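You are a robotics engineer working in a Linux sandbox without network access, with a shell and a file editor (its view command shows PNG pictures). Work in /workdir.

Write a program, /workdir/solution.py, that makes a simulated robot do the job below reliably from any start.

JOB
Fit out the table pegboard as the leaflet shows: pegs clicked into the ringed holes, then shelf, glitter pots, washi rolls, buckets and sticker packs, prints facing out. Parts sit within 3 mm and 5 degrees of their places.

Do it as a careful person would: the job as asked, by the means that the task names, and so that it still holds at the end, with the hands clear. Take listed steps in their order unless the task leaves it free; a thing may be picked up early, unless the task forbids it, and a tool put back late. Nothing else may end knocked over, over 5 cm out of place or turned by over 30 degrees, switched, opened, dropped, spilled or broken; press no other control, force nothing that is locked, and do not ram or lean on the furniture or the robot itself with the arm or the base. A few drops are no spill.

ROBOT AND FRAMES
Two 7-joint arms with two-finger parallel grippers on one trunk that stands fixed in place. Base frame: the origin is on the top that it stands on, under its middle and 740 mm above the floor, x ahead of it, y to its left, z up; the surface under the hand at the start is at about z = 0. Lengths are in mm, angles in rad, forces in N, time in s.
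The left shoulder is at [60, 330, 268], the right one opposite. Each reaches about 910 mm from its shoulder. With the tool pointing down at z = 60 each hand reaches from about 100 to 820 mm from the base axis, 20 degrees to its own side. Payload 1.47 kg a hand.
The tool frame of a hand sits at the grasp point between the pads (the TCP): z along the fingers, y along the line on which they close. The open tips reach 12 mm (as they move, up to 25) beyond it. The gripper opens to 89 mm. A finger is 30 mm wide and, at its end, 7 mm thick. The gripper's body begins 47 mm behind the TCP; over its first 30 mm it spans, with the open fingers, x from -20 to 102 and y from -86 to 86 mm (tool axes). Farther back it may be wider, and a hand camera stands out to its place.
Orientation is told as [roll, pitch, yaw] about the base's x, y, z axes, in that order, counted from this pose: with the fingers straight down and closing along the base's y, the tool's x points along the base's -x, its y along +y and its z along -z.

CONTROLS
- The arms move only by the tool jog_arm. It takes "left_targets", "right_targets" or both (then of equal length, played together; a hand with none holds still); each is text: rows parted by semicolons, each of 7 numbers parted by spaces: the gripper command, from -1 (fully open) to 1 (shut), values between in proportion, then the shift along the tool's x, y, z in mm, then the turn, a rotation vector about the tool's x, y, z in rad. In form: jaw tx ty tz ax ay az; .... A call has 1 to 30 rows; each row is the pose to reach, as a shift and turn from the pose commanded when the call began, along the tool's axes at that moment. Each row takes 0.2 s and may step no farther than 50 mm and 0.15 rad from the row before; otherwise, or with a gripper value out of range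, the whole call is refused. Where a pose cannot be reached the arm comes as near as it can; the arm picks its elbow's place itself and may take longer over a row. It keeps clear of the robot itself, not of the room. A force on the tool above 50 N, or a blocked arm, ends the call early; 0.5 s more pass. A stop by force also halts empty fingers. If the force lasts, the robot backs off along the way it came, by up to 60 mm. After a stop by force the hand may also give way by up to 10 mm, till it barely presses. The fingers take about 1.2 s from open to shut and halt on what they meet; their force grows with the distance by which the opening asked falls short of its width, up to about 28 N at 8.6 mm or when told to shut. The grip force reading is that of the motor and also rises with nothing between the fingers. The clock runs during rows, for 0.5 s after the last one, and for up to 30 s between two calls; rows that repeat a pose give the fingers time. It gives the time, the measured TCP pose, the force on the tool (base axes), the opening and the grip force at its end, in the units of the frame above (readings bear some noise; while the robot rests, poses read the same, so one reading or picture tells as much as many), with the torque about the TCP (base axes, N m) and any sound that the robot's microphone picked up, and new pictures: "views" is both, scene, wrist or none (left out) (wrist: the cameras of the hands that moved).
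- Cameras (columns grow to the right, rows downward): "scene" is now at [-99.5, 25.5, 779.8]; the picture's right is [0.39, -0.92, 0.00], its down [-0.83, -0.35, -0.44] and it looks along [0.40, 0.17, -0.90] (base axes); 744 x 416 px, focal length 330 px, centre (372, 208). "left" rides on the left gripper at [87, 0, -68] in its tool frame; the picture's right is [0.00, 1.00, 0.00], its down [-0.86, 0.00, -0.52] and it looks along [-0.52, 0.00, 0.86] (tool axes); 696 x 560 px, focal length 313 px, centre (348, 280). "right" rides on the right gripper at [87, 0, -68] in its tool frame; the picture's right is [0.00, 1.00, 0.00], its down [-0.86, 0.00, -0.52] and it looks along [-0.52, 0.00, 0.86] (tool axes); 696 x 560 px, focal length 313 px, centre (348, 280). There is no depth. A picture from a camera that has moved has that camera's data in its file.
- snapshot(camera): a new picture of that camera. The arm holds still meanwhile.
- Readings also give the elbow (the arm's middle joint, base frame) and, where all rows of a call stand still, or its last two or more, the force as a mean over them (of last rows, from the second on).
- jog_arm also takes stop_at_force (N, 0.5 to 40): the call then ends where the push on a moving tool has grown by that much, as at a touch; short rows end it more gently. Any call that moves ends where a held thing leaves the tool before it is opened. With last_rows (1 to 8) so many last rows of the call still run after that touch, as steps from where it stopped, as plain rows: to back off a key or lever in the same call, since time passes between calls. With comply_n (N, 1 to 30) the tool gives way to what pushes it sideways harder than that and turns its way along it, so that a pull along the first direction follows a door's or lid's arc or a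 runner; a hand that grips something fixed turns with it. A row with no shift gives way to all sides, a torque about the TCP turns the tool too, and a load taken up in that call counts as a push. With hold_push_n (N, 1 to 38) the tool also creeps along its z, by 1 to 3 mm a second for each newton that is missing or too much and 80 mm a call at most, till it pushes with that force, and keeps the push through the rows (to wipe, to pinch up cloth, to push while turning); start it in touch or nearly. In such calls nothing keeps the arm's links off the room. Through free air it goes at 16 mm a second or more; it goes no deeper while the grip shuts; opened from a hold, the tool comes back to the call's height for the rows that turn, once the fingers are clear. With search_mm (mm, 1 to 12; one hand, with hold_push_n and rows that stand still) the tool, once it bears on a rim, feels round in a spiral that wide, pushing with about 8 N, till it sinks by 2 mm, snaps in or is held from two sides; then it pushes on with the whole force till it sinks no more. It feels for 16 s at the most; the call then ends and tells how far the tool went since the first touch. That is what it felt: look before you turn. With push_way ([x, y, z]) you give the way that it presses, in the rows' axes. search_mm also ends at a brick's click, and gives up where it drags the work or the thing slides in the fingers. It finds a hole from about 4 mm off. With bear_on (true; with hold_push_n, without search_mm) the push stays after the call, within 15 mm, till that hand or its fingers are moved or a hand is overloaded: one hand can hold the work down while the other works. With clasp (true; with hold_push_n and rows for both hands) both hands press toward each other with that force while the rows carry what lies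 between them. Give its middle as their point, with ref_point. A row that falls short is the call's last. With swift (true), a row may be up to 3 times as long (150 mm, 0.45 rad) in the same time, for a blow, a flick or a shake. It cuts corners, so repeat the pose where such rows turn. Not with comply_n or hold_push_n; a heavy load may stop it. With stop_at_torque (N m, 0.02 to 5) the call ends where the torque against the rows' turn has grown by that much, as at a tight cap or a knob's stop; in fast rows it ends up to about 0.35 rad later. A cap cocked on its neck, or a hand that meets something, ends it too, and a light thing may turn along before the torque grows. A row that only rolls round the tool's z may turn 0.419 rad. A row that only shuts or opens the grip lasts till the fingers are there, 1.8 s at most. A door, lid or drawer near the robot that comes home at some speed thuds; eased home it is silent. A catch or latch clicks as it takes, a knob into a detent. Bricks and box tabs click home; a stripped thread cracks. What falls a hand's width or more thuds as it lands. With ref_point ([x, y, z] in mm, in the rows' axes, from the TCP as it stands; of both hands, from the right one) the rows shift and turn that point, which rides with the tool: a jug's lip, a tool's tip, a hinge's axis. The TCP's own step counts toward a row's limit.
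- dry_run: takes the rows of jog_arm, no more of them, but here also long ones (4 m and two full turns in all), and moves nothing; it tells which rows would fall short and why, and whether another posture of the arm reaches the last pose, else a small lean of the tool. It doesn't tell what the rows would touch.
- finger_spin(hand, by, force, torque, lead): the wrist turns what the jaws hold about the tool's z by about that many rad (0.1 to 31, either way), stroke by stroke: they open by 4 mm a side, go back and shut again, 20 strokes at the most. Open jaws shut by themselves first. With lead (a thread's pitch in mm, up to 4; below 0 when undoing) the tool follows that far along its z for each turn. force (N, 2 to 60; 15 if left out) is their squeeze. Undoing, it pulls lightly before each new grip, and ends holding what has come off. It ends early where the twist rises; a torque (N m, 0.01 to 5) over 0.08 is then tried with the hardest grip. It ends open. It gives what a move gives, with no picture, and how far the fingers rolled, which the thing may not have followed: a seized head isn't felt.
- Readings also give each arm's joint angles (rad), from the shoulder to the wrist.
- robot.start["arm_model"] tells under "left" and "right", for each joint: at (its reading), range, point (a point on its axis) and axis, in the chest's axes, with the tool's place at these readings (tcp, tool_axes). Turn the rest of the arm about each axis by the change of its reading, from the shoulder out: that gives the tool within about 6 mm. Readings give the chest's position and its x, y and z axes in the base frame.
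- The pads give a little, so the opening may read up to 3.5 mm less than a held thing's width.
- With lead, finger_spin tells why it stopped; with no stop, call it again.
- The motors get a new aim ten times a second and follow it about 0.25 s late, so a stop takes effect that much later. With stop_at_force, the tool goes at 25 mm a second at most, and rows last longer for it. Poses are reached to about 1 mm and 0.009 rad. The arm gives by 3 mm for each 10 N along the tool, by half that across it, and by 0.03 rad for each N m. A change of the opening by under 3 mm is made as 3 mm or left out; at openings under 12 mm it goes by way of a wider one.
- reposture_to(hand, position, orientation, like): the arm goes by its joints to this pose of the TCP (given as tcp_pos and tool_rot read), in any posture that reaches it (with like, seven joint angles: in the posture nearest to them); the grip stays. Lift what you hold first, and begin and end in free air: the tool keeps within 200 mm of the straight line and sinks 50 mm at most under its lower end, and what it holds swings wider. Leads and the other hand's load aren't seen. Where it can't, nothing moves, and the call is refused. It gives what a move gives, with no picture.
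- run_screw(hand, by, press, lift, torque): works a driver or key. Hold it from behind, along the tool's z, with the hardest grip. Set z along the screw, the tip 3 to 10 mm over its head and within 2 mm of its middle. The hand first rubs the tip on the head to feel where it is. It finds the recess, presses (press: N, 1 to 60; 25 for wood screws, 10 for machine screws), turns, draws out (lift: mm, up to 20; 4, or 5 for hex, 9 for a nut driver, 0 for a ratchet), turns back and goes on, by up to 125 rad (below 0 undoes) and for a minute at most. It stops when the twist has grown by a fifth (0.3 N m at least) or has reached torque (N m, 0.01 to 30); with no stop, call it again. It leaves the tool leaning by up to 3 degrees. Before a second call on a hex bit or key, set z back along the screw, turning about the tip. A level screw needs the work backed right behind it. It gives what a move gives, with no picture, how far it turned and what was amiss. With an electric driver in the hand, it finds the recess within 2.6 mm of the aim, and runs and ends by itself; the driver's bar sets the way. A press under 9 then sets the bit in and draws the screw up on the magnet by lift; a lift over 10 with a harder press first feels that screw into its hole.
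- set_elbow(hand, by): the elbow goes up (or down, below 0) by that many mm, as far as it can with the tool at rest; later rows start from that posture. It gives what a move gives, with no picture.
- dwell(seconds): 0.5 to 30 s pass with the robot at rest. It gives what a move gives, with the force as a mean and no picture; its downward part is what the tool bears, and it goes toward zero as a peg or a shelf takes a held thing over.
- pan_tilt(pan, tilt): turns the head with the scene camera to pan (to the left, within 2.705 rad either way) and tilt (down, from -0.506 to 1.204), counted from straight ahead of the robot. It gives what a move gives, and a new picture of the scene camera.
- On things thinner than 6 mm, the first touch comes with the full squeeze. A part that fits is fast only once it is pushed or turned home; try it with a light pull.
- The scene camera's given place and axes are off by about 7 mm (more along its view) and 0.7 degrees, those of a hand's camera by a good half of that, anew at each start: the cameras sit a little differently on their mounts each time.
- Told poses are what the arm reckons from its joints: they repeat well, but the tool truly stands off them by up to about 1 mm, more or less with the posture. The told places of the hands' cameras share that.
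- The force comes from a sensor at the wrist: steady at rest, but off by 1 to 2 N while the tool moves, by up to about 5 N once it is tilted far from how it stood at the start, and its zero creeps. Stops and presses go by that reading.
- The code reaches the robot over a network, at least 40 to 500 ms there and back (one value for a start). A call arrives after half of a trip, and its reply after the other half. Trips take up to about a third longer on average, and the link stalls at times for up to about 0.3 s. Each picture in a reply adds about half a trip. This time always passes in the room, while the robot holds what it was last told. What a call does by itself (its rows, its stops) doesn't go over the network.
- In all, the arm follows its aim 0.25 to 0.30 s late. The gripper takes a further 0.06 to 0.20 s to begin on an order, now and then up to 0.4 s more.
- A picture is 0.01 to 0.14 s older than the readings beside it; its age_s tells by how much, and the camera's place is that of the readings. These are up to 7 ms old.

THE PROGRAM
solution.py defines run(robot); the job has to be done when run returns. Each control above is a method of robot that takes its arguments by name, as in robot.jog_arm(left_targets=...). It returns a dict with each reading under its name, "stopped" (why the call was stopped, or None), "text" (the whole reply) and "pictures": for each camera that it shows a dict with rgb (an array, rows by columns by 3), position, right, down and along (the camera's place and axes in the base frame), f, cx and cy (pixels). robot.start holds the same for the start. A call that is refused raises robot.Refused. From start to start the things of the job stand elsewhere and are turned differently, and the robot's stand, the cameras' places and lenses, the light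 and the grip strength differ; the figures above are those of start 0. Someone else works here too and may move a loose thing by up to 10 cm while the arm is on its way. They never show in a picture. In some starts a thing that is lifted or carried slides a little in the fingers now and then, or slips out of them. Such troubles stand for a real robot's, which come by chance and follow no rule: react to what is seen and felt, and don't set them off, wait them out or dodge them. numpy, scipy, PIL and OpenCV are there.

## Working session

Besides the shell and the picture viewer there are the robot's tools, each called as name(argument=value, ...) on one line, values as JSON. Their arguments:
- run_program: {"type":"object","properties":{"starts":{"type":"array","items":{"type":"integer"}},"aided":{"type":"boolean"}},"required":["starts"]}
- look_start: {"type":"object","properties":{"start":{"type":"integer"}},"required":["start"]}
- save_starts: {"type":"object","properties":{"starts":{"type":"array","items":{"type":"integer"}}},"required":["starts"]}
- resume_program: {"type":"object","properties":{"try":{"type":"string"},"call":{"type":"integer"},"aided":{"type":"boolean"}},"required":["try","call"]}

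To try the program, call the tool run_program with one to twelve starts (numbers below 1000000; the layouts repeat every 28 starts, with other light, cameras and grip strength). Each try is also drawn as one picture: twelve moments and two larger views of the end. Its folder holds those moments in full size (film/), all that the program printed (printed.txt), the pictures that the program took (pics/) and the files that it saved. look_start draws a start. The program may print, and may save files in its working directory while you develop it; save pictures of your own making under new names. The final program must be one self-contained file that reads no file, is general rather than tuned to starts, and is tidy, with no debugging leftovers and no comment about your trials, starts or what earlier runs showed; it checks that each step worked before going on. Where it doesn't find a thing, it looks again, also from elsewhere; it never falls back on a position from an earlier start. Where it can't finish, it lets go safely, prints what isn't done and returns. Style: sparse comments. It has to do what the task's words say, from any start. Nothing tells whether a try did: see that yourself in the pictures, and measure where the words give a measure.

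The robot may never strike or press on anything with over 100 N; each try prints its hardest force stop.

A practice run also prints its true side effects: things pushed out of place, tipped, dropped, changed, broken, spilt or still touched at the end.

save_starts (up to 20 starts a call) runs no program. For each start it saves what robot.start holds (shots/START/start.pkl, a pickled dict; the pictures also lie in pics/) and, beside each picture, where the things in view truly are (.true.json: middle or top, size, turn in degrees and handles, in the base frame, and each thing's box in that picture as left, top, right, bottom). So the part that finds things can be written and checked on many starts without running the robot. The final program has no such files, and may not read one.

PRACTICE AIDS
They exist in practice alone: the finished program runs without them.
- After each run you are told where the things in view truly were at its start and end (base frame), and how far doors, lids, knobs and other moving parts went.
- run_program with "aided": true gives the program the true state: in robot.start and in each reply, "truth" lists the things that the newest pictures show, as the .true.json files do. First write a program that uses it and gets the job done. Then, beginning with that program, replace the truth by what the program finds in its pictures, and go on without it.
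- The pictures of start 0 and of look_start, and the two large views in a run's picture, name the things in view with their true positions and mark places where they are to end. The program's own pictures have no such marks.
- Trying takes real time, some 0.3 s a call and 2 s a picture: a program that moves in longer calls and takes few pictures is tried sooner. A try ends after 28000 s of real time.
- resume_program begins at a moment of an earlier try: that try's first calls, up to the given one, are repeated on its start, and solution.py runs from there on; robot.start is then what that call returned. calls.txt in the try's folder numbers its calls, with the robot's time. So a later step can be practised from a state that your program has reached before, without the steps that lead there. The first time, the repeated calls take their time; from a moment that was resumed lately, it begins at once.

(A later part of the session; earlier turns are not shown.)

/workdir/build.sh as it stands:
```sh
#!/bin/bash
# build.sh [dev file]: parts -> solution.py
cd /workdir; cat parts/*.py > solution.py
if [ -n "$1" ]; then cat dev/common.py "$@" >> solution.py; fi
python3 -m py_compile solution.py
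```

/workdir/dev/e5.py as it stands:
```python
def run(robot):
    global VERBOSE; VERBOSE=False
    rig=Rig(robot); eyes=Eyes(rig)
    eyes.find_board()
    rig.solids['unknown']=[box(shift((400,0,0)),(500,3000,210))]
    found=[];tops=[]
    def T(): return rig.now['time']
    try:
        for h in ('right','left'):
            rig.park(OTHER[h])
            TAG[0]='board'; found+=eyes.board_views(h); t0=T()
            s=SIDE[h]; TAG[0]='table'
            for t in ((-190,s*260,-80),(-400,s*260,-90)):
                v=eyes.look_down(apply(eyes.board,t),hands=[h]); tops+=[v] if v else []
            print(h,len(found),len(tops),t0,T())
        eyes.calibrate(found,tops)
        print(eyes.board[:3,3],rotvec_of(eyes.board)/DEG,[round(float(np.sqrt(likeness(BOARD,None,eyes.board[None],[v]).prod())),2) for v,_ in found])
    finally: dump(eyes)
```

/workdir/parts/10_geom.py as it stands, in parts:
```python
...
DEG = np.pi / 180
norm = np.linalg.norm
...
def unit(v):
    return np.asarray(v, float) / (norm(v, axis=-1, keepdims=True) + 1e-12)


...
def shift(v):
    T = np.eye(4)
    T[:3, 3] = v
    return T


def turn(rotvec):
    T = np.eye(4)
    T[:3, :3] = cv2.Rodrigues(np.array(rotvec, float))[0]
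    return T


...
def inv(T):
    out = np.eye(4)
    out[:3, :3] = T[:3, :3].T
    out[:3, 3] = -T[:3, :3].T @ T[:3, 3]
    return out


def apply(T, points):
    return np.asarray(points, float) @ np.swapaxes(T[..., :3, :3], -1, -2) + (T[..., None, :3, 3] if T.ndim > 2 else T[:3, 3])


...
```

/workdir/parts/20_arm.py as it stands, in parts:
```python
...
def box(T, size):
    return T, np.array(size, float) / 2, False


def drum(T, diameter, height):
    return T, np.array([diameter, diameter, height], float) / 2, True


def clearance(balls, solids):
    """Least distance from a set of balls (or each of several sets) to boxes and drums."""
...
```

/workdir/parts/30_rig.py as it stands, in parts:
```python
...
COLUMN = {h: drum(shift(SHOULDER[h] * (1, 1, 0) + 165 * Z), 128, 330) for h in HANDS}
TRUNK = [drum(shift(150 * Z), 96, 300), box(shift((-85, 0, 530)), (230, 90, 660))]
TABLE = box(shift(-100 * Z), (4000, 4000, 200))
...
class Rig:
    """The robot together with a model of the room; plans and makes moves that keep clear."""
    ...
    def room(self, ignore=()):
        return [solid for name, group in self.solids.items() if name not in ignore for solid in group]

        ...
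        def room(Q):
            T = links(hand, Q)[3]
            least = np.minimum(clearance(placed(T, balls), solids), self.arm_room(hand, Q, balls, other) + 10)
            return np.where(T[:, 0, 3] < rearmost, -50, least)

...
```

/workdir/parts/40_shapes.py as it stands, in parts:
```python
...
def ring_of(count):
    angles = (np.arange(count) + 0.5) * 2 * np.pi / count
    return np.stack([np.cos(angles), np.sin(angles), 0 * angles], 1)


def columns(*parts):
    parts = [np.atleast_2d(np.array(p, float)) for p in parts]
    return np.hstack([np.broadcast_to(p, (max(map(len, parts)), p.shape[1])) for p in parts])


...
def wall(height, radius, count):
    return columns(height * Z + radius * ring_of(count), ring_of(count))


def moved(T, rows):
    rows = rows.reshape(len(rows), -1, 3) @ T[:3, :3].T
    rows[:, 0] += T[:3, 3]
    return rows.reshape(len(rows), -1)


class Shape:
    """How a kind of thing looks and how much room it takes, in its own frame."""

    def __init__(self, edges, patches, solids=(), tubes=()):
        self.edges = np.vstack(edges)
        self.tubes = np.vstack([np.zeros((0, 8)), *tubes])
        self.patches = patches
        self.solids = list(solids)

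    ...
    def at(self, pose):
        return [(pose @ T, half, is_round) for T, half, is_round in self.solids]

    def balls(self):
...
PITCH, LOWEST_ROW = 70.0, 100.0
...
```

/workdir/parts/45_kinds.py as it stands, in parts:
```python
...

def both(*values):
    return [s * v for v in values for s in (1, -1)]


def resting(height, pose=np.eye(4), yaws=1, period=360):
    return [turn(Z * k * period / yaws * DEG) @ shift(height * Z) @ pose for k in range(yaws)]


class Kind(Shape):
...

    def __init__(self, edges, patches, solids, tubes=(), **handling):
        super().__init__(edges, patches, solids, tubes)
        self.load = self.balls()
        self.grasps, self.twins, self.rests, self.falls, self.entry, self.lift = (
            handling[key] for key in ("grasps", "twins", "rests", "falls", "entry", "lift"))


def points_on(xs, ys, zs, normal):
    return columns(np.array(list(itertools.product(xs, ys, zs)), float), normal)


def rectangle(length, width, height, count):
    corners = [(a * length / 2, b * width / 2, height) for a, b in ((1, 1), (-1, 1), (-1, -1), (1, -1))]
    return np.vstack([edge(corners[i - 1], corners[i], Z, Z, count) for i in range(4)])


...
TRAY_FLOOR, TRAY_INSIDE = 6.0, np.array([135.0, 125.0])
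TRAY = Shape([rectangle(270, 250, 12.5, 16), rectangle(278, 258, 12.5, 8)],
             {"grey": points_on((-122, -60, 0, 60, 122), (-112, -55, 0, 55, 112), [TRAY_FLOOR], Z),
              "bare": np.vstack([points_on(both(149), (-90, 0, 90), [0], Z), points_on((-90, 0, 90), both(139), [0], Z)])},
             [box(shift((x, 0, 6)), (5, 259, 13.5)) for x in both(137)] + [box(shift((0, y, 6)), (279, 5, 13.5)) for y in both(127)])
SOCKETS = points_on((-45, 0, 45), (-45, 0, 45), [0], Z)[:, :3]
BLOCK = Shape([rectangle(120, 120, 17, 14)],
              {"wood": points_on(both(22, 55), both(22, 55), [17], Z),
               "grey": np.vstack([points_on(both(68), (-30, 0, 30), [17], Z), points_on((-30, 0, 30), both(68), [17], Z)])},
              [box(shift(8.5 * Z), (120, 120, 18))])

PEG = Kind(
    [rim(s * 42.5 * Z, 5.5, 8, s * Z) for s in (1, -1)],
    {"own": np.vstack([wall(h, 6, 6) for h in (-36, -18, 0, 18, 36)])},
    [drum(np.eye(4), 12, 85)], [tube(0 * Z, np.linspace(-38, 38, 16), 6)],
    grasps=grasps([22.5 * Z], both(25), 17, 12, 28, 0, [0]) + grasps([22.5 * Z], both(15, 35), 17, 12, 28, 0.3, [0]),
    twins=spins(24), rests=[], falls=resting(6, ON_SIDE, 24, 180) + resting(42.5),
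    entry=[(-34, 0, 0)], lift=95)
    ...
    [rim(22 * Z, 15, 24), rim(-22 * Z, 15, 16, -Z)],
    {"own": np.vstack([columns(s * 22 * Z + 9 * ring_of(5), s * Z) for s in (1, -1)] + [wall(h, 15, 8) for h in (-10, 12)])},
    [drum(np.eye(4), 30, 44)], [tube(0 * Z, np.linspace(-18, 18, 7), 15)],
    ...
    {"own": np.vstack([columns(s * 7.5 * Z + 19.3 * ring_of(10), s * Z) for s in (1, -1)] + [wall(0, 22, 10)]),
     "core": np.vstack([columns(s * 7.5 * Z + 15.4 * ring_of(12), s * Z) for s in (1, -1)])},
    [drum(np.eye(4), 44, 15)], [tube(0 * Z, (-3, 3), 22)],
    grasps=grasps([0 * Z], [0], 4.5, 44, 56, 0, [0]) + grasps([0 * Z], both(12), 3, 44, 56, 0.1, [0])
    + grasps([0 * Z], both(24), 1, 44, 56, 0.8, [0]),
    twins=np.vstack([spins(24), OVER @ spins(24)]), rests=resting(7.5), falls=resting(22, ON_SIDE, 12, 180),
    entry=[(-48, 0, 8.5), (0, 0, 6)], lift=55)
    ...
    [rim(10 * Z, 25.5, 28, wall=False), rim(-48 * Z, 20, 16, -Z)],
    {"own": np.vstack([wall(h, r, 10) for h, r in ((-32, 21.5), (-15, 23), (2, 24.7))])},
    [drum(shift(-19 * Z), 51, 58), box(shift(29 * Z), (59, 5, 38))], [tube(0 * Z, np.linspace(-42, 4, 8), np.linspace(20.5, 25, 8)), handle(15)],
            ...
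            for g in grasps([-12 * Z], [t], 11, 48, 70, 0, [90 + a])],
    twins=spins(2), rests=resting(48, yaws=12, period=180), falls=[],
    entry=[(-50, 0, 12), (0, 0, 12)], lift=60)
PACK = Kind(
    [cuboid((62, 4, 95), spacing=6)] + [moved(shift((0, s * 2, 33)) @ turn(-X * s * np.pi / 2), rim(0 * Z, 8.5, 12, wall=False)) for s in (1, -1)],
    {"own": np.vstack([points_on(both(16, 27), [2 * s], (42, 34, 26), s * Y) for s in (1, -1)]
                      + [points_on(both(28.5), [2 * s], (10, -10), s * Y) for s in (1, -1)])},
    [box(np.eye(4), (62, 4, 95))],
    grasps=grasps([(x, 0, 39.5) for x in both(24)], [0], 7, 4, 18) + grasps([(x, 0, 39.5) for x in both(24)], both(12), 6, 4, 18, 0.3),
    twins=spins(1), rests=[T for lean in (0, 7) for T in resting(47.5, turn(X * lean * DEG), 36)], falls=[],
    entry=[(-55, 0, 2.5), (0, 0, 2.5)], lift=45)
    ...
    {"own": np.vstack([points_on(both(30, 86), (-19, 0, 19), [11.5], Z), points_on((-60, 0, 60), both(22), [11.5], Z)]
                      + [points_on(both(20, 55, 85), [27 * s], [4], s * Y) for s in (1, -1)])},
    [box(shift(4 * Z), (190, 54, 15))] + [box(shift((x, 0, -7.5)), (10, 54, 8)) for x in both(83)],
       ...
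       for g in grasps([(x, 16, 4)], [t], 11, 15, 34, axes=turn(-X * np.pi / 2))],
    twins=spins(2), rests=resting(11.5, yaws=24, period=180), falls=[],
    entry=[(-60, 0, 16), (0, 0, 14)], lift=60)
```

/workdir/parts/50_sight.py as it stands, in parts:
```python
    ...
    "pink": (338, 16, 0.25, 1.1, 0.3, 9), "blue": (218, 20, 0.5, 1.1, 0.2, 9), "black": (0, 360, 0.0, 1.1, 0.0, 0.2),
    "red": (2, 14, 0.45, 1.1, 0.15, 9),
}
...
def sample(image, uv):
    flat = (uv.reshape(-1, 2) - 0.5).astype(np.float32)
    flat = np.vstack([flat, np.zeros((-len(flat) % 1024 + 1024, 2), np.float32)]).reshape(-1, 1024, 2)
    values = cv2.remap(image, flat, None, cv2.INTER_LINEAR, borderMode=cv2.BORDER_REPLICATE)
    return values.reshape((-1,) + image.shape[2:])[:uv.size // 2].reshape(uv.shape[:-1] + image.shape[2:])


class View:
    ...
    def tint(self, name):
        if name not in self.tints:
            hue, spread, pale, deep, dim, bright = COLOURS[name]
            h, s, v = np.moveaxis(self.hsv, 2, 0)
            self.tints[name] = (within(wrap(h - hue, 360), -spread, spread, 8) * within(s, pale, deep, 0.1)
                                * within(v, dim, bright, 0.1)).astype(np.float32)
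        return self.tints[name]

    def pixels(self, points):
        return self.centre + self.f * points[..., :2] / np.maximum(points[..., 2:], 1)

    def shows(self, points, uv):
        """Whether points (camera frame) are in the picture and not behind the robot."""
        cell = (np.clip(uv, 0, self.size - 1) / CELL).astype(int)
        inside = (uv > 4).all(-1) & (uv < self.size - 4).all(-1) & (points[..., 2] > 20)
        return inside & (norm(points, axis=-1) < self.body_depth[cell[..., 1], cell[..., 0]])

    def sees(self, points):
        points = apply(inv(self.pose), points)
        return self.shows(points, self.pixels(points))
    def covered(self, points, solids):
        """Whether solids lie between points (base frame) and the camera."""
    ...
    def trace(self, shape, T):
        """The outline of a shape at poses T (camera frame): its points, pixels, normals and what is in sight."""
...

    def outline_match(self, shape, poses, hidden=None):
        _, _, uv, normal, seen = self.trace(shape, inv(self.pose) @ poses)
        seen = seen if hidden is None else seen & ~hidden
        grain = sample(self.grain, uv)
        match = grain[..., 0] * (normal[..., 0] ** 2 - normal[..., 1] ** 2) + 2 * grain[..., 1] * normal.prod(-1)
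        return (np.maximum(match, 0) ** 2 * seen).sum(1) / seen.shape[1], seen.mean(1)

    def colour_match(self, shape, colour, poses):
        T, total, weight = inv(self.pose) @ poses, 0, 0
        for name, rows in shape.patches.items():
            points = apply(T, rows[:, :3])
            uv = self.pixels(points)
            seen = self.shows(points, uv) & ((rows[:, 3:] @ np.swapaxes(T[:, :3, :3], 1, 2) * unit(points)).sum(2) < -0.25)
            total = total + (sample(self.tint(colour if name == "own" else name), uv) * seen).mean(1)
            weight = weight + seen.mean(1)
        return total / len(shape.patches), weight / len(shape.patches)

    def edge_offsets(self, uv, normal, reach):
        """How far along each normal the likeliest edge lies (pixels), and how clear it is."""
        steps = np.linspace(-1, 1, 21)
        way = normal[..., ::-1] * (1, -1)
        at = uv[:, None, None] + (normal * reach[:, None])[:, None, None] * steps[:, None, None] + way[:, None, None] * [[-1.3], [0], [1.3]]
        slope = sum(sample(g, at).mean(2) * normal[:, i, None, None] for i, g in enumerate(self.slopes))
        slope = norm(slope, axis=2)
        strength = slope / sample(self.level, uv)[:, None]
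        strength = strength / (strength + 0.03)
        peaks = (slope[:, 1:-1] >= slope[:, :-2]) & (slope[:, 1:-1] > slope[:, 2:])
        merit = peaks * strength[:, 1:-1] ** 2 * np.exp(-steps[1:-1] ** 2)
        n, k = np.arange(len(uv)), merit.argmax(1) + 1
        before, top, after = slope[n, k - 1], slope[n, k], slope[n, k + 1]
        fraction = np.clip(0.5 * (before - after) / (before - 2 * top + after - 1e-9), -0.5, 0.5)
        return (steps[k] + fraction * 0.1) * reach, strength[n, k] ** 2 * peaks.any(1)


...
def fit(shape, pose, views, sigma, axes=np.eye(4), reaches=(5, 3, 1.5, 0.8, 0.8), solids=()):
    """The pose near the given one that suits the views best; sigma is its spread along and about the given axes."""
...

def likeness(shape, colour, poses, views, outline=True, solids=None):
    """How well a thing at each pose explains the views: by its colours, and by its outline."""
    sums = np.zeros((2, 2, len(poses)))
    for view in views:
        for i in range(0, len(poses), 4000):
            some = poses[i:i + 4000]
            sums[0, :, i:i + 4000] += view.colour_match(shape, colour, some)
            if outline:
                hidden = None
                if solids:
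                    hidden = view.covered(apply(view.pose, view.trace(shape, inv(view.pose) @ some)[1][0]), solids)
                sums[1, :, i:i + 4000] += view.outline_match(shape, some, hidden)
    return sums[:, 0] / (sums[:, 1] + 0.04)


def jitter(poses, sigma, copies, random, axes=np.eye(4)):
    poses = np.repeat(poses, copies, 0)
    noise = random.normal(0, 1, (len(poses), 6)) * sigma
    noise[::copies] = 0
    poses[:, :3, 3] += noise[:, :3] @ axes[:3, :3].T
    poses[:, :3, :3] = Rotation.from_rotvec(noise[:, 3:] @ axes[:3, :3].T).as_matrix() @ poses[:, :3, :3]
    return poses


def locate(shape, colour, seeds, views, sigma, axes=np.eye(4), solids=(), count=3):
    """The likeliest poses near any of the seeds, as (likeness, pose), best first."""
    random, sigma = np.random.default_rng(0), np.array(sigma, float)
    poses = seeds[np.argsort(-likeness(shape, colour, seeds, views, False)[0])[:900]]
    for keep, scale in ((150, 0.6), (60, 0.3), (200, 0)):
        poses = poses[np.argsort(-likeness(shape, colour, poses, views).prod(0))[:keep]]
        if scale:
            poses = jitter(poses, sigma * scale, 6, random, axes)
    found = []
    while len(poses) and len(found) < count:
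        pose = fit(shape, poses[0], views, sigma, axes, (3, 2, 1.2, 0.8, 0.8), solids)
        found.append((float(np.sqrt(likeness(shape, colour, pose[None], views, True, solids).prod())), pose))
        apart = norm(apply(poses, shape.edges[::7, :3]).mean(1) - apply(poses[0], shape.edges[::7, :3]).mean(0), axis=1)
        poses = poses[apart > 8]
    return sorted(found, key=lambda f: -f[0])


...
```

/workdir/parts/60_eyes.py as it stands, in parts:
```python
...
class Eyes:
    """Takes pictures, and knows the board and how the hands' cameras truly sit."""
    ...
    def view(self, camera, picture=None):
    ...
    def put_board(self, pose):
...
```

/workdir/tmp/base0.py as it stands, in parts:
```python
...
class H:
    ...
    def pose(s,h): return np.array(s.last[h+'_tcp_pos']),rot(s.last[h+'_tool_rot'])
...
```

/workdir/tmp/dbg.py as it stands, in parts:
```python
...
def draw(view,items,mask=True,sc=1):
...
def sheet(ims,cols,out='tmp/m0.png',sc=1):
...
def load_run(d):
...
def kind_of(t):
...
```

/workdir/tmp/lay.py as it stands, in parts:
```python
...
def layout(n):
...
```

View /workdir/tmp/m1.png

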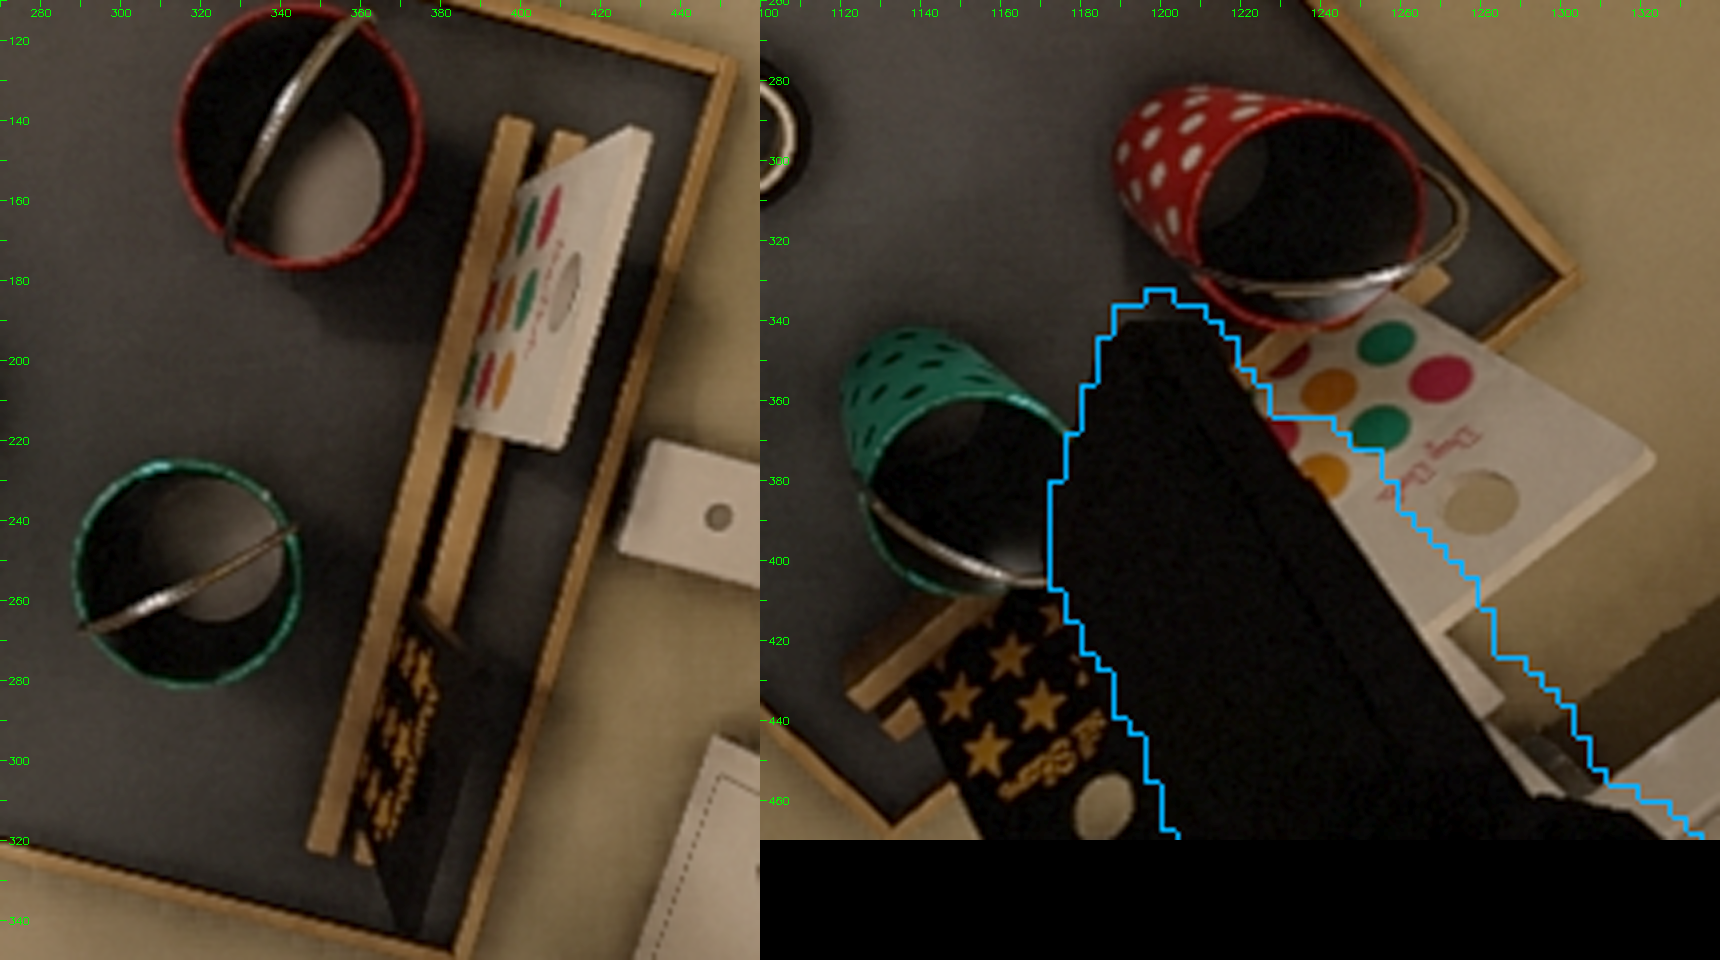

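```bash
cd /workdir && cat > tmp/t.py <<'E'
from dbg import *
from lay import layout
ims=[]
for n in (0,4,17,21,24):
    D=load_run(f'runs/013_start{n}'); V=[D['view'](i) for i in range(1,len(D['shots']))]
    for t in layout(n):
        if 'pack' not in t['name']: continue
        k,c,T=kind_of(t)
        def q(v):
            p=apply(T,points_on((-28,0,28),[-2],(-30,0,40),Z)[:,:3]); d=v.pose[:3,3]-T[:3,3]
            return v.sees(p).mean()**3*(-T[:3,1]@unit(d))/norm(d)
        v=max(V,key=q); T=fit(PACK,T,[v],(1,1,1,.01,.01,.01))
        u,w=np.meshgrid(np.arange(-35,35,.25),np.arange(52,-52,-.25)); P=apply(inv(v.pose)@T,np.dstack([u,0*u-2,w]).reshape(-1,3))
        im=sample(v.rgb,v.pixels(P)).reshape(u.shape+(3,)); im=(255*(im/255)**.65).astype(np.uint8).copy()
        for x in (-20,0,20):
            for z in (-40,-20,0,20): cv2.drawMarker(im,(int((x+35)*4),int((52-z)*4)),(0,255,255),0,7)
        ims.append(im)
sheet(ims,5)
E
python3 tmp/t.py
```

```text
(no output)
```

View /workdir/tmp/m0.png

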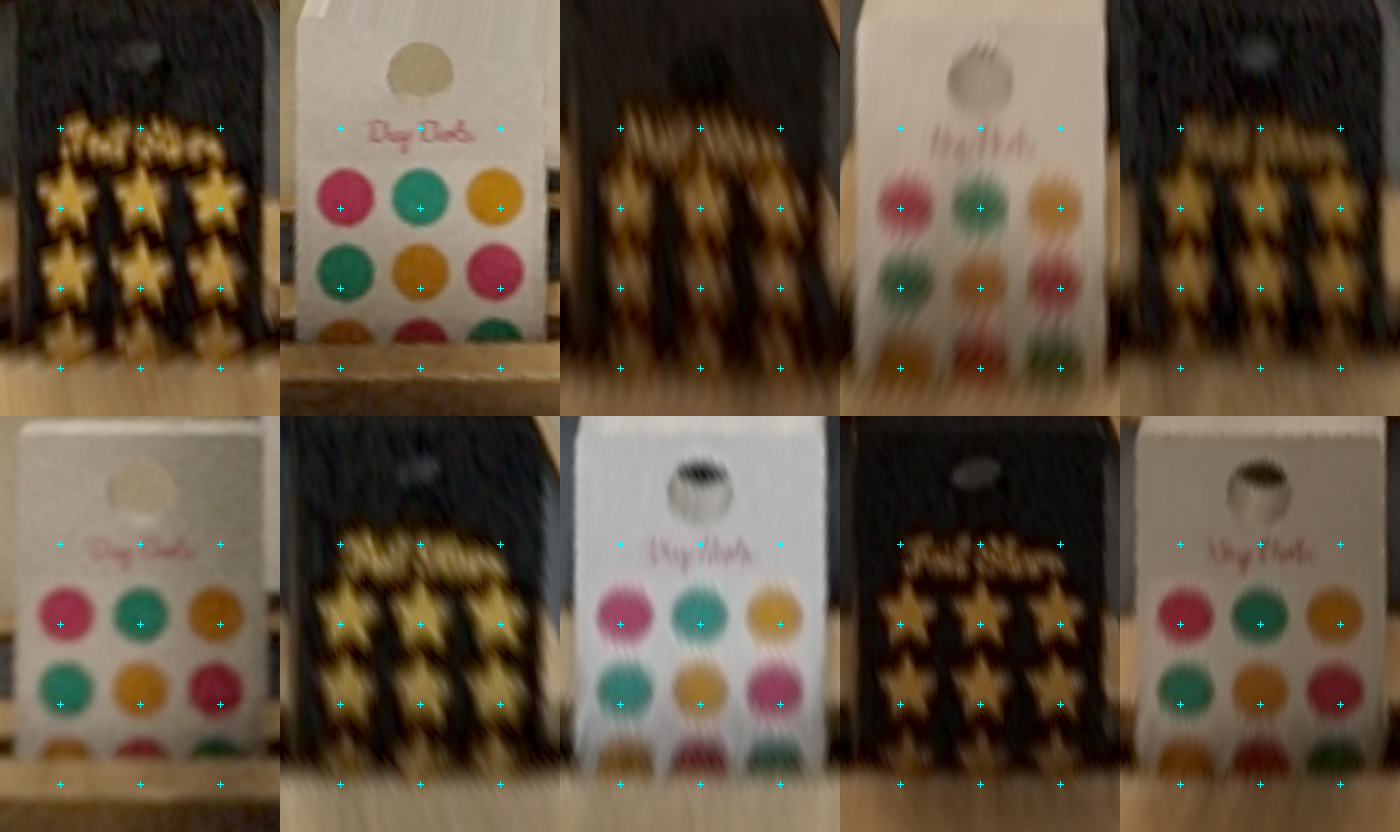

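```bash
cd /workdir && python3 - <<'E'
s=open('parts/40_shapes.py').read()
s=s.replace('''    def __init__(self, edges, patches, solids=(), tubes=()):
        self.edges = np.vstack(edges)
''','''    def __init__(self, edges, patches, solids=(), tubes=(), rests=(), spacing=6.0):
        self.edges = np.vstack(edges)
        self.rests, self.spacing = rests, spacing
''')
open('parts/40_shapes.py','w').write(s)
s=open('parts/45_kinds.py').read()
s=s.replace('''    def __init__(self, edges, patches, solids, tubes=(), **handling):
        super().__init__(edges, patches, solids, tubes)
        self.load = self.balls()
        self.grasps, self.twins, self.rests, self.falls, self.entry, self.lift = (
            handling[key] for key in ("grasps", "twins", "rests", "falls", "entry", "lift"))''','''    def __init__(self, edges, patches, solids, tubes=(), rests=(), spacing=6.0, **handling):
        super().__init__(edges, patches, solids, tubes, rests, spacing)
        self.load = self.balls()
        self.grasps, self.twins, self.falls, self.entry, self.lift = (handling[key] for key in ("grasps", "twins", "falls", "entry", "lift"))''')
s=s.replace('''             [box(shift((x, 0, 6)), (5, 259, 13.5)) for x in both(137)] + [box(shift((0, y, 6)), (279, 5, 13.5)) for y in both(127)])''','''             [box(shift((x, 0, 6)), (5, 259, 13.5)) for x in both(137)] + [box(shift((0, y, 6)), (279, 5, 13.5)) for y in both(127)],
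             rests=resting(0, yaws=24, period=180), spacing=16)''')
s=s.replace('''              [box(shift(8.5 * Z), (120, 120, 18))])''','''              [box(shift(8.5 * Z), (120, 120, 18))], rests=resting(0, yaws=9, period=90), spacing=10)
RACK = Shape([moved(shift(y * Y), rectangle(200, 8.5, 18, 14)[np.r_[14:28, 42:56, 7, 35]]) for y in both(7.75)],
             {"wood": points_on(np.linspace(-94, 94, 11), both(7.75), [18], Z),
              "grey": points_on(both(0, 45, 90), both(22), [18], Z)},
             [box(shift(9 * Z), (200, 25, 19))], rests=resting(0, yaws=30, period=180), spacing=8)''')
s=s.replace('''[wall(h, 15, 8) for h in (-10, 12)])},''','''[wall(h, 15, 8) for h in (-10, 12)]),
     "other": np.vstack([columns(h * Z + 36 * ring_of(8), Z) for h in (0,)])},''')
s=s.replace('''for s in (1, -1)])},
    [drum(np.eye(4), 44, 15)]''','''for s in (1, -1)]),
     "other": np.vstack([columns(34 * ring_of(8), s * Z) for s in (1, -1)])},
    [drum(np.eye(4), 44, 15)]''')
s=s.replace('rests=resting(7.5), falls','rests=resting(7.5), spacing=3.5, falls')
s=s.replace('''[points_on(both(28.5), [2 * s], (10, -10), s * Y) for s in (1, -1)])},''','''[points_on(both(28.5), [2 * s], (10, -10), s * Y) for s in (1, -1)]),
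     "vivid": points_on((0, *both(18.6)), [-2], (2.6, -16), -Y)},''')
s=s.replace('rests=[T for lean in (0, 7) for T in resting(47.5, turn(X * lean * DEG), 36)]','rests=[]')
s=s.replace('''                      + [points_on(both(20, 55, 85), [27 * s], [4], s * Y) for s in (1, -1)])},''','''                      + [points_on(both(20, 55, 85), [27 * s], [4], s * Y) for s in (1, -1)]),
     "other": np.vstack([points_on(both(0, 70), both(40), [11.5], Z), points_on(both(108), both(12), [11.5], Z)])},''')
s=s.replace('rests=resting(11.5, yaws=24, period=180), falls','rests=resting(11.5, yaws=18, period=180), spacing=10, falls')
s=s.replace("rests=resting(48, yaws=12, period=180), falls","rests=resting(48), falls")
s=s.replace('''def both(*values):
    return [s * v for v in values for s in (1, -1)]''','''def both(*values):
    return [s * v for v in values for s in ((1, -1) if v else (1,))]''')
open('parts/45_kinds.py','w').write(s)
s=open('parts/50_sight.py').read()
s=s.replace('''    "red": (2, 14, 0.45, 1.1, 0.15, 9),''','''    "red": (2, 14, 0.45, 1.1, 0.15, 9), "vivid": (0, 360, 0.5, 1.1, 0.2, 9),''')
s=s.replace('''            total = total + (sample(self.tint(colour if name == "own" else name), uv) * seen).mean(1)''','''            match = sample(self.tint(colour if name in ("own", "other") else name), uv)
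            total = total + ((1 - match if name == "other" else match) * seen).mean(1)''')
open('parts/50_sight.py','w').write(s)
E
cat > parts/70_stock.py <<'E'
# ---------------------------------------------------------------- what lies where

class Thing:
    def __init__(self, name, kind, colour=None, place=None):
        self.name, self.kind, self.colour, self.place = name, kind, colour, place
        self.pose = None
        self.done = False


RESTING = np.array([4, 4, 1.0, 0.012, 0.012, 0.1])
SEEN = 0.45


class Stock:
    """Finds the things on the table and keeps the model of the room up to date."""

    def __init__(self, rig, eyes):
        self.rig, self.eyes = rig, eyes
        self.trays = [Thing(f"tray {n}", TRAY) for n in (1, 2)]
        self.block, self.rack = Thing("peg block", BLOCK), Thing("rack", RACK)

    def note(self, thing, pose):
        thing.pose = pose
        self.rig.solids[thing.name] = [] if pose is None else thing.kind.at(pose)
        self.rig.solids["floors"] = [TABLE] + [box(t.pose, (*TRAY_INSIDE * 2, TRAY_FLOOR * 2)) for t in self.trays if t.pose is not None]

    def floor(self, points, inset=0.0):
        height = np.zeros(len(points))
        for tray in self.trays:
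            if tray.pose is not None:
                height[(abs(apply(inv(tray.pose), points)[:, :2]) < TRAY_INSIDE - inset).all(1)] = TRAY_FLOOR
        return height

    def spots(self, spacing, around=None, radius=None):
        """A grid over the top in front of the board, off the robot and the fixed things."""
        points = np.array(list(itertools.product(np.arange(-620, 0, spacing), np.arange(-560, 560, spacing), [-LOWEST_ROW])))
        points = apply(self.eyes.board, points)
        keep = points[:, 0] > -40
        if around is not None:
            keep &= norm(points[:, :2] - around[:2], axis=1) < radius
        points = points[keep]
        fixed = TRUNK[:1] + list(COLUMN.values()) + self.rig.solids["surroundings"]
        return points[clearance(columns(points + 20 * Z, 0)[:, None], fixed) > 0] if len(points) else points

    def seeds(self, kind, rests, around=None, radius=None):
        points = self.spots(kind.spacing, around, radius)
        points[:, 2] = 0 if kind is TRAY else self.floor(points)
        poses = np.tile(np.array(rests), (len(points), 1, 1))
        poses[:, :3, 3] += np.repeat(points, len(rests), 0)
        return poses

    def hiders(self, thing):
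        return self.rig.room((thing.name, "floors", "surroundings", "unknown", *(tray.name for tray in self.trays)))
E
./build.sh; cat > tmp/sv.py <<'E'
from dbg import *
from lay import layout
def mk(D):
    class R: start=dict(D['shots'][-1]['now'])
    rig=Rig(R); eyes=Eyes.__new__(Eyes); eyes.rig=rig; eyes.mount=D['mount']; eyes.white=D['white']; eyes.told=D['told']; eyes.put_board(D['board']); return rig,eyes
E
cat > tmp/t.py <<'E'
from sv import *
for n in map(int,sys.argv[1:]):
    D=load_run(f'runs/013_start{n}'); V=[D['view'](i) for i,s in enumerate(D['shots']) if s['tag']=='table']
    rig,eyes=mk(D); S=Stock(rig,eyes); items=[]; L=layout(n); o=f'{n}: '
    t0=time.time(); seeds=S.seeds(TRAY,TRAY.rests)
    for tr in S.trays:
        l,p=locate(TRAY,None,seeds,V,(8,8,.3,.002,.002,.08),count=2)[0]; S.note(tr,p); seeds=seeds[norm(seeds[:,:2,3]-p[:2,3],axis=1)>200]; items.append((TRAY,p)); o+=f'tray {l:.2f} '
    o+=f'{time.time()-t0:.1f}s '
    for th in (S.block,S.rack):
        t0=time.time(); f=locate(th.kind,None,S.seeds(th.kind,th.kind.rests),V,RESTING,count=2); S.note(th,f[0][1]); items.append((th.kind,f[0][1])); o+=f'{th.name} {[round(x[0],2) for x in f]} {time.time()-t0:.1f}s '
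    print(o)
    for t in L:
        k,c,T=kind_of(t)
        if k in(PEG,PACK): continue
        t0=time.time(); f=locate(k,c,S.seeds(k,k.rests),V,RESTING); items.append((k,f[0][1],(0,255,0)))
        print('   ',t['name'][:14],[round(x[0],2) for x in f],(f[0][1]-T)[:3,3],f'{time.time()-t0:.1f}s')
    sheet([draw(v,items,False) for v in V],2,f'tmp/s{n}.png')
E
python3 tmp/t.py 0 4 17 & python3 tmp/t.py 19 21 24 > tmp/o2; wait; cat tmp/o2
```

```text
0: tray 0.78 tray 0.70 3.3s peg block [0.76, 0.57] 1.4s rack [0.62, 0.58] 6.7s 
    pot shelf [0.81, 0.6, 0.56] [ 0.44 -0.9   0.8 ] 3.5s
    gold glitter p [0.88, 0.71, 0.7] [-0.72 -0.11 -0.14] 0.6s
    pink glitter p [0.89, 0.74, 0.7] [-0.12 -0.34 -0.8 ] 0.6s
    blue glitter p [0.84, 0.75, 0.68] [-0.06 -1.09 -0.86] 0.6s
    black dotted w [0.91, 0.57, 0.47] [ 1.57 -1.91 -0.54] 2.6s
    pink dotted wa [0.92, 0.57, 0.52] [ 0.94 -1.34 -0.45] 2.6s
    teal dotted wa [0.89, 0.59, 0.52] [ 0.62 -1.92 -1.04] 2.7s
    teal mini buck [0.57, 0.35, 0.31] [ 0.81 -0.76 -0.33] 0.6s
    red mini bucke [0.57, 0.41, 0.41] [ 0.6  -0.78  0.35] 0.8s
4: tray 0.76 tray 0.64 3.2s peg block [0.72, 0.58] 1.2s rack [0.59, 0.5] 6.2s 
    pot shelf [0.83, 0.68, 0.6] [1.78 1.1  0.55] 3.2s
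    gold glitter p [0.73, 0.71, 0.61] [-251.7   -45.24   -6.3 ] 0.6s
    pink glitter p [0.77, 0.72, 0.62] [-0.03 -0.03 -1.07] 0.7s
    blue glitter p [0.78, 0.72, 0.6] [ 1.58  0.82 -0.48] 0.6s
    black dotted w [0.8, 0.37, 0.35] [ 1.83 -1.35 -1.76] 2.7s
    pink dotted wa [0.86, 0.38, 0.38] [ 2.26 -1.01 -1.76] 2.7s
    teal dotted wa [0.89, 0.41, 0.39] [ 2.29 -0.61 -1.71] 2.8s
    teal mini buck [0.57, 0.45, 0.42] [-0.14 -1.34  0.39] 0.6s
    red mini bucke [0.58, 0.45, 0.43] [ 1.44  0.18 -0.5 ] 0.7s
17: tray 0.77 tray 0.74 3.2s peg block [0.81, 0.62] 1.2s rack [0.55, 0.55] 5.7s 
    pot shelf [0.77, 0.63, 0.55] [ 0.28  0.49 -1.86] 3.0s
    gold glitter p [0.87, 0.76, 0.62] [ 0.53  0.5  -1.24] 0.6s
    pink glitter p [0.76, 0.69, 0.63] [-195.96  -66.37    5.06] 0.7s
    blue glitter p [0.86, 0.62, 0.62] [-0.34  0.62  0.16] 0.6s
    black dotted w [0.87, 0.37, 0.36] [ 1.63  0.11 -0.37] 2.8s
    pink dotted wa [0.87, 0.78] [ 0.97  0.25 -0.3 ] 3.3s
    teal dotted wa [0.91, 0.77, 0.48] [ 1.37 -0.03 -0.42] 3.1s
    teal mini buck [0.74, 0.51, 0.49] [0.89 0.94 0.37] 0.7s
    red mini bucke [0.54, 0.38, 0.29] [1.18 0.02 0.05] 0.9s
19: tray 0.73 tray 0.64 2.4s peg block [0.75, 0.61] 0.9s rack [0.65, 0.61] 4.8s 
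    pot shelf [0.81, 0.69, 0.64] [ 0.3   0.29 -2.07] 2.5s
    gold glitter p [0.8, 0.72, 0.62] [ 0.65  0.52 -0.47] 0.5s
    pink glitter p [0.9, 0.73, 0.63] [ 0.35  0.42 -1.02] 0.5s
    blue glitter p [0.81, 0.72, 0.62] [-0.48  1.1  -1.33] 0.5s
    black dotted w [0.7, 0.56, 0.55] [ 2.3  -1.23  0.94] 2.0s
    pink dotted wa [0.89, 0.53, 0.53] [ 1.41 -0.3  -0.23] 1.9s
    teal dotted wa [0.86, 0.53, 0.53] [ 1.68 -0.92 -0.2 ] 1.7s
    teal mini buck [0.28, 0.27, 0.25] [-233.05  169.85   -5.69] 0.4s
    red mini bucke [0.42, 0.39, 0.33] [-25.21  -0.6    0.56] 0.4s
21: tray 0.79 tray 0.68 3.0s peg block [0.73, 0.57] 1.2s rack [0.62, 0.61] 6.1s 
    pot shelf [0.86, 0.65, 0.63] [ 0.29  0.14 -1.07] 3.3s
    gold glitter p [0.75, 0.75, 0.61] [-97.89 164.12  -0.12] 0.7s
    pink glitter p [0.81, 0.75, 0.71] [0.69 0.42 0.25] 0.6s
    blue glitter p [0.85, 0.66, 0.61] [ 0.29  0.27 -0.35] 0.7s
    black dotted w [0.87, 0.42, 0.31] [1.3  0.09 0.16] 2.5s
    pink dotted wa [0.86, 0.32, 0.31] [1.55 0.06 0.07] 2.5s
    teal dotted wa [0.91, 0.32, 0.29] [1.35 0.05 0.47] 2.6s
    teal mini buck [0.63, 0.5, 0.41] [2.84 0.95 0.61] 0.7s
    red mini bucke [0.53, 0.42, 0.36] [1.36 0.05 0.45] 0.7s
24: tray 0.77 tray 0.60 2.3s peg block [0.79, 0.62] 0.9s rack [0.71, 0.59] 4.3s 
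    pot shelf [0.85, 0.73, 0.68] [ 0.82  1.13 -3.02] 2.2s
    gold glitter p [0.73, 0.73, 0.67] [-297.93  214.9    -6.68] 0.4s
    pink glitter p [0.83, 0.76, 0.73] [ 0.96  0.15 -1.6 ] 0.4s
    blue glitter p [0.79, 0.74, 0.73] [ 0.95  0.03 -2.17] 0.4s
    black dotted w [0.85, 0.54, 0.51] [ 2.68 -1.88 -0.29] 1.8s
    pink dotted wa [0.9, 0.51, 0.5] [ 1.93 -1.23  0.23] 1.7s
    teal dotted wa [0.55, 0.48, 0.43] [ 55.05 -30.84  -0.47] 1.6s
    teal mini buck [0.62, 0.45, 0.33] [ 2.31  0.33 -0.18] 0.4s
    red mini bucke [0.22, 0.22, 0.21] [-33.96   3.76  -0.  ] 0.4s
```

```bash
cd /workdir && python3 - <<'E'
s=open('parts/50_sight.py').read()
old=s[s.index('    def colour_match('):s.index('    def edge_offsets(')]
new='''    def colour_match(self, shape, colour, poses, solids=()):
        """For each of the shape's colours, how much of it is right and how much is in sight."""
        T, sums = inv(self.pose) @ poses, []
        for name, rows in shape.patches.items():
            points = apply(T, rows[:, :3])
            uv = self.pixels(points)
            seen = self.shows(points, uv) & (np.einsum("nij,pj,npi->np", T[:, :3, :3], rows[:, 3:], unit(points), optimize=True) < -0.25)
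            if solids:
                seen &= ~self.covered(apply(self.pose, points[0]), solids)
            match = sample(self.tint(colour if name in ("own", "other") else name), uv)
            sums.append([((1 - match if name == "other" else match) * seen).mean(1), seen.mean(1)])
        return np.array(sums)

'''
s=s.replace(old,new)
old=s[s.index('    def outline_match('):s.index('    def colour_match(')]
new='''    def outline_match(self, shape, poses, solids=()):
        _, points, uv, normal, seen = self.trace(shape, inv(self.pose) @ poses)
        if solids:
            seen &= ~self.covered(apply(self.pose, points[0]), solids)
        grain = sample(self.grain, uv)
        match = grain[..., 0] * (normal[..., 0] ** 2 - normal[..., 1] ** 2) + 2 * grain[..., 1] * normal.prod(-1)
        return np.array([(np.maximum(match, 0) ** 2 * seen).mean(1), seen.mean(1)])

'''
s=s.replace(old,new)
old=s[s.index('def likeness('):s.index('def jitter(')]
new='''def likeness(shape, colour, poses, views, outline=True, solids=()):
    """How well a thing at each pose explains the views, by its colours and its outline: 0 to 1."""
    scores = []
    for some in np.array_split(poses, len(poses) // 4000 + 1):
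        right, seen = np.swapaxes(sum(view.colour_match(shape, colour, some, solids) for view in views), 0, 1)
        score = ((right + 0.01) / (seen + 0.03)).prod(0) ** (1 / len(right))
        if outline:
            right, seen = sum(view.outline_match(shape, some, solids) for view in views)
            score = np.sqrt(score * right / (seen + 0.04))
        scores.append(score)
    return np.concatenate(scores)


'''
s=s.replace(old,new)
s=s.replace("likeness(shape, colour, seeds, views, False)[0])","likeness(shape, colour, seeds, views, False))")
s=s.replace("likeness(shape, colour, poses, views).prod(0))","likeness(shape, colour, poses, views))")
s=s.replace("float(np.sqrt(likeness(shape, colour, pose[None], views, True, solids).prod()))","likeness(shape, colour, pose[None], views, True, solids)[0]")
open('parts/50_sight.py','w').write(s)
s=open('parts/45_kinds.py').read()
s=s.replace('''    {"own": np.vstack([wall(h, r, 10) for h, r in ((-32, 21.5), (-15, 23), (2, 24.7))])},''','''    {"own": np.vstack([wall(h, r, 10) for h, r in ((-32, 21.5), (-15, 23), (2, 24.7))] + [columns(10 * Z + 24.8 * ring_of(10), Z)]),
     "dark": columns(10 * Z + 18 * ring_of(8), Z)},''')
s=s.replace("rests=resting(48), falls","rests=resting(48), spacing=4, falls")
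open('parts/45_kinds.py','w').write(s)
E
sed -i 's/np.sqrt(likeness(BOARD,None,eyes.board\[None\],\[v\]).prod())/likeness(BOARD,None,eyes.board[None],[v])[0]/' dev/e5.py
./build.sh; python3 tmp/t.py 0 4 17 > tmp/o1 & python3 tmp/t.py 19 21 24 > tmp/o2; wait; cat tmp/o1 tmp/o2 | cut -c1-110
```

```text
0: tray 0.78 tray 0.72 5.1s peg block [np.float64(0.76), np.float64(0.6)] 2.0s rack [np.float64(0.58), np.floa
    pot shelf [np.float64(0.83), np.float64(0.61), np.float64(0.6)] [ 0.39 -1.01  0.64] 5.6s
    gold glitter p [np.float64(0.87), np.float64(0.62), np.float64(0.61)] [-0.59 -0.21  0.11] 1.0s
    pink glitter p [np.float64(0.89), np.float64(0.58), np.float64(0.45)] [ 0.15 -0.43 -0.48] 1.0s
    blue glitter p [np.float64(0.84), np.float64(0.62), np.float64(0.62)] [-0.17 -0.92 -0.4 ] 0.9s
    black dotted w [np.float64(0.91), np.float64(0.52), np.float64(0.52)] [ 1.57 -1.91 -0.54] 4.4s
    pink dotted wa [np.float64(0.92)] [ 0.96 -1.37 -0.71] 4.4s
    teal dotted wa [np.float64(0.9)] [ 0.62 -1.92 -1.04] 4.2s
    teal mini buck [np.float64(0.57), np.float64(0.46), np.float64(0.4)] [ 1.07 -1.31  0.38] 2.4s
    red mini bucke [np.float64(0.57), np.float64(0.46), np.float64(0.46)] [ 0.7  -0.62 -0.02] 2.3s
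4: tray 0.76 tray 0.65 4.6s peg block [np.float64(0.73), np.float64(0.58)] 1.9s rack [np.float64(0.51), np.flo
    pot shelf [np.float64(0.85), np.float64(0.76), np.float64(0.64)] [ 1.73  0.97 -0.16] 5.9s
    gold glitter p [np.float64(0.7), np.float64(0.5), np.float64(0.49)] [1.12 0.79 0.15] 1.1s
    pink glitter p [np.float64(0.78), np.float64(0.52), np.float64(0.49)] [ 0.17 -0.16 -1.27] 1.0s
    blue glitter p [np.float64(0.76), np.float64(0.45), np.float64(0.4)] [ 1.41  1.21 -0.2 ] 1.2s
    black dotted w [np.float64(0.8), np.float64(0.39), np.float64(0.38)] [ 1.83 -1.3  -1.28] 4.7s
    pink dotted wa [np.float64(0.86)] [ 2.15 -1.08 -1.91] 4.6s
    teal dotted wa [np.float64(0.9)] [ 2.28 -0.58 -1.43] 4.8s
    teal mini buck [np.float64(0.58), np.float64(0.41)] [ 1.23 -1.57 -1.39] 2.8s
    red mini bucke [np.float64(0.59)] [ 1.56 -1.81 -1.1 ] 2.6s
17: tray 0.77 tray 0.74 4.8s peg block [np.float64(0.81), np.float64(0.63)] 1.9s rack [np.float64(0.55), np.fl
    pot shelf [np.float64(0.77), np.float64(0.62), np.float64(0.55)] [ 0.17  0.48 -1.97] 5.1s
    gold glitter p [np.float64(0.85), np.float64(0.51), np.float64(0.49)] [ 0.53  0.5  -1.24] 0.8s
    pink glitter p [np.float64(0.62), np.float64(0.5), np.float64(0.41)] [ 0.45  0.96 -0.58] 0.9s
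    blue glitter p [np.float64(0.86), np.float64(0.56), np.float64(0.5)] [ 0.06  0.42 -0.89] 0.9s
    black dotted w [np.float64(0.88), np.float64(0.46), np.float64(0.44)] [ 1.46  0.24 -0.64] 4.0s
    pink dotted wa [np.float64(0.88)] [ 1.06  0.3  -0.04] 3.9s
    teal dotted wa [np.float64(0.92)] [ 1.29  0.13 -0.04] 3.9s
    teal mini buck [np.float64(0.66)] [ 1.1  -0.01  0.35] 2.2s
    red mini bucke [np.float64(0.57)] [ 1.1   0.01 -0.24] 2.2s
19: tray 0.74 tray 0.72 3.8s peg block [np.float64(0.75), np.float64(0.62)] 1.4s rack [np.float64(0.66), np.fl
    pot shelf [np.float64(0.82), np.float64(0.58), np.float64(0.57)] [ 0.3   0.28 -2.1 ] 3.8s
    gold glitter p [np.float64(0.78), np.float64(0.58), np.float64(0.56)] [ 0.58  0.51 -0.54] 0.7s
    pink glitter p [np.float64(0.9), np.float64(0.61), np.float64(0.59)] [0.32 0.43 0.02] 0.7s
    blue glitter p [np.float64(0.8), np.float64(0.61), np.float64(0.58)] [-0.49  1.28 -1.21] 0.7s
    black dotted w [np.float64(0.76), np.float64(0.51), np.float64(0.5)] [ 1.57 -1.12  0.03] 3.2s
    pink dotted wa [np.float64(0.91)] [ 1.68 -0.43  0.85] 3.1s
    teal dotted wa [np.float64(0.87)] [ 1.89 -0.98  0.2 ] 3.1s
    teal mini buck [np.float64(0.61), np.float64(0.45), np.float64(0.39)] [1.76 2.95 1.08] 1.8s
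    red mini bucke [np.float64(0.65), np.float64(0.45), np.float64(0.36)] [2.04 0.17 0.42] 1.8s
21: tray 0.80 tray 0.68 4.9s peg block [np.float64(0.74), np.float64(0.57)] 2.0s rack [np.float64(0.64), np.fl
    pot shelf [np.float64(0.86), np.float64(0.65), np.float64(0.63)] [ 0.2   0.15 -0.94] 5.3s
    gold glitter p [np.float64(0.72), np.float64(0.45), np.float64(0.39)] [ 1.23 -0.47 -1.11] 1.0s
    pink glitter p [np.float64(0.8), np.float64(0.58), np.float64(0.49)] [0.69 0.42 0.25] 1.0s
    blue glitter p [np.float64(0.85), np.float64(0.49), np.float64(0.47)] [ 0.29  0.27 -0.35] 1.1s
    black dotted w [np.float64(0.88), np.float64(0.43), np.float64(0.41)] [1.35 0.07 0.31] 4.6s
    pink dotted wa [np.float64(0.88)] [1.55 0.04 0.18] 5.0s
    teal dotted wa [np.float64(0.92)] [1.38 0.07 0.58] 4.7s
    teal mini buck [np.float64(0.62)] [2.97 1.18 0.49] 2.6s
    red mini bucke [np.float64(0.56)] [1.01 0.1  0.93] 2.6s
24: tray 0.78 tray 0.60 3.7s peg block [np.float64(0.79), np.float64(0.62)] 1.5s rack [np.float64(0.7), np.flo
    pot shelf [np.float64(0.85), np.float64(0.6), np.float64(0.59)] [ 0.95  1.04 -3.63] 3.9s
    gold glitter p [np.float64(0.77), np.float64(0.58), np.float64(0.56)] [ 1.65 -0.14 -2.8 ] 0.7s
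    pink glitter p [np.float64(0.8), np.float64(0.59), np.float64(0.58)] [ 1.02  0.11 -1.63] 0.7s
    blue glitter p [np.float64(0.77), np.float64(0.58), np.float64(0.56)] [ 1.02  0.27 -1.9 ] 0.6s
    black dotted w [np.float64(0.87), np.float64(0.5), np.float64(0.46)] [ 2.28 -1.76 -1.07] 3.0s
    pink dotted wa [np.float64(0.92)] [ 1.89 -1.35  0.12] 2.9s
    teal dotted wa [np.float64(0.46), np.float64(0.45), np.float64(0.37)] [-17.07  13.6    0.37] 2.9s
    teal mini buck [np.float64(0.57), np.float64(0.44), np.float64(0.37)] [ 1.29 -1.59 -0.13] 1.7s
    red mini bucke [np.float64(0.62), np.float64(0.45), np.float64(0.43)] [ 1.8  -1.51  1.21] 1.6s
```

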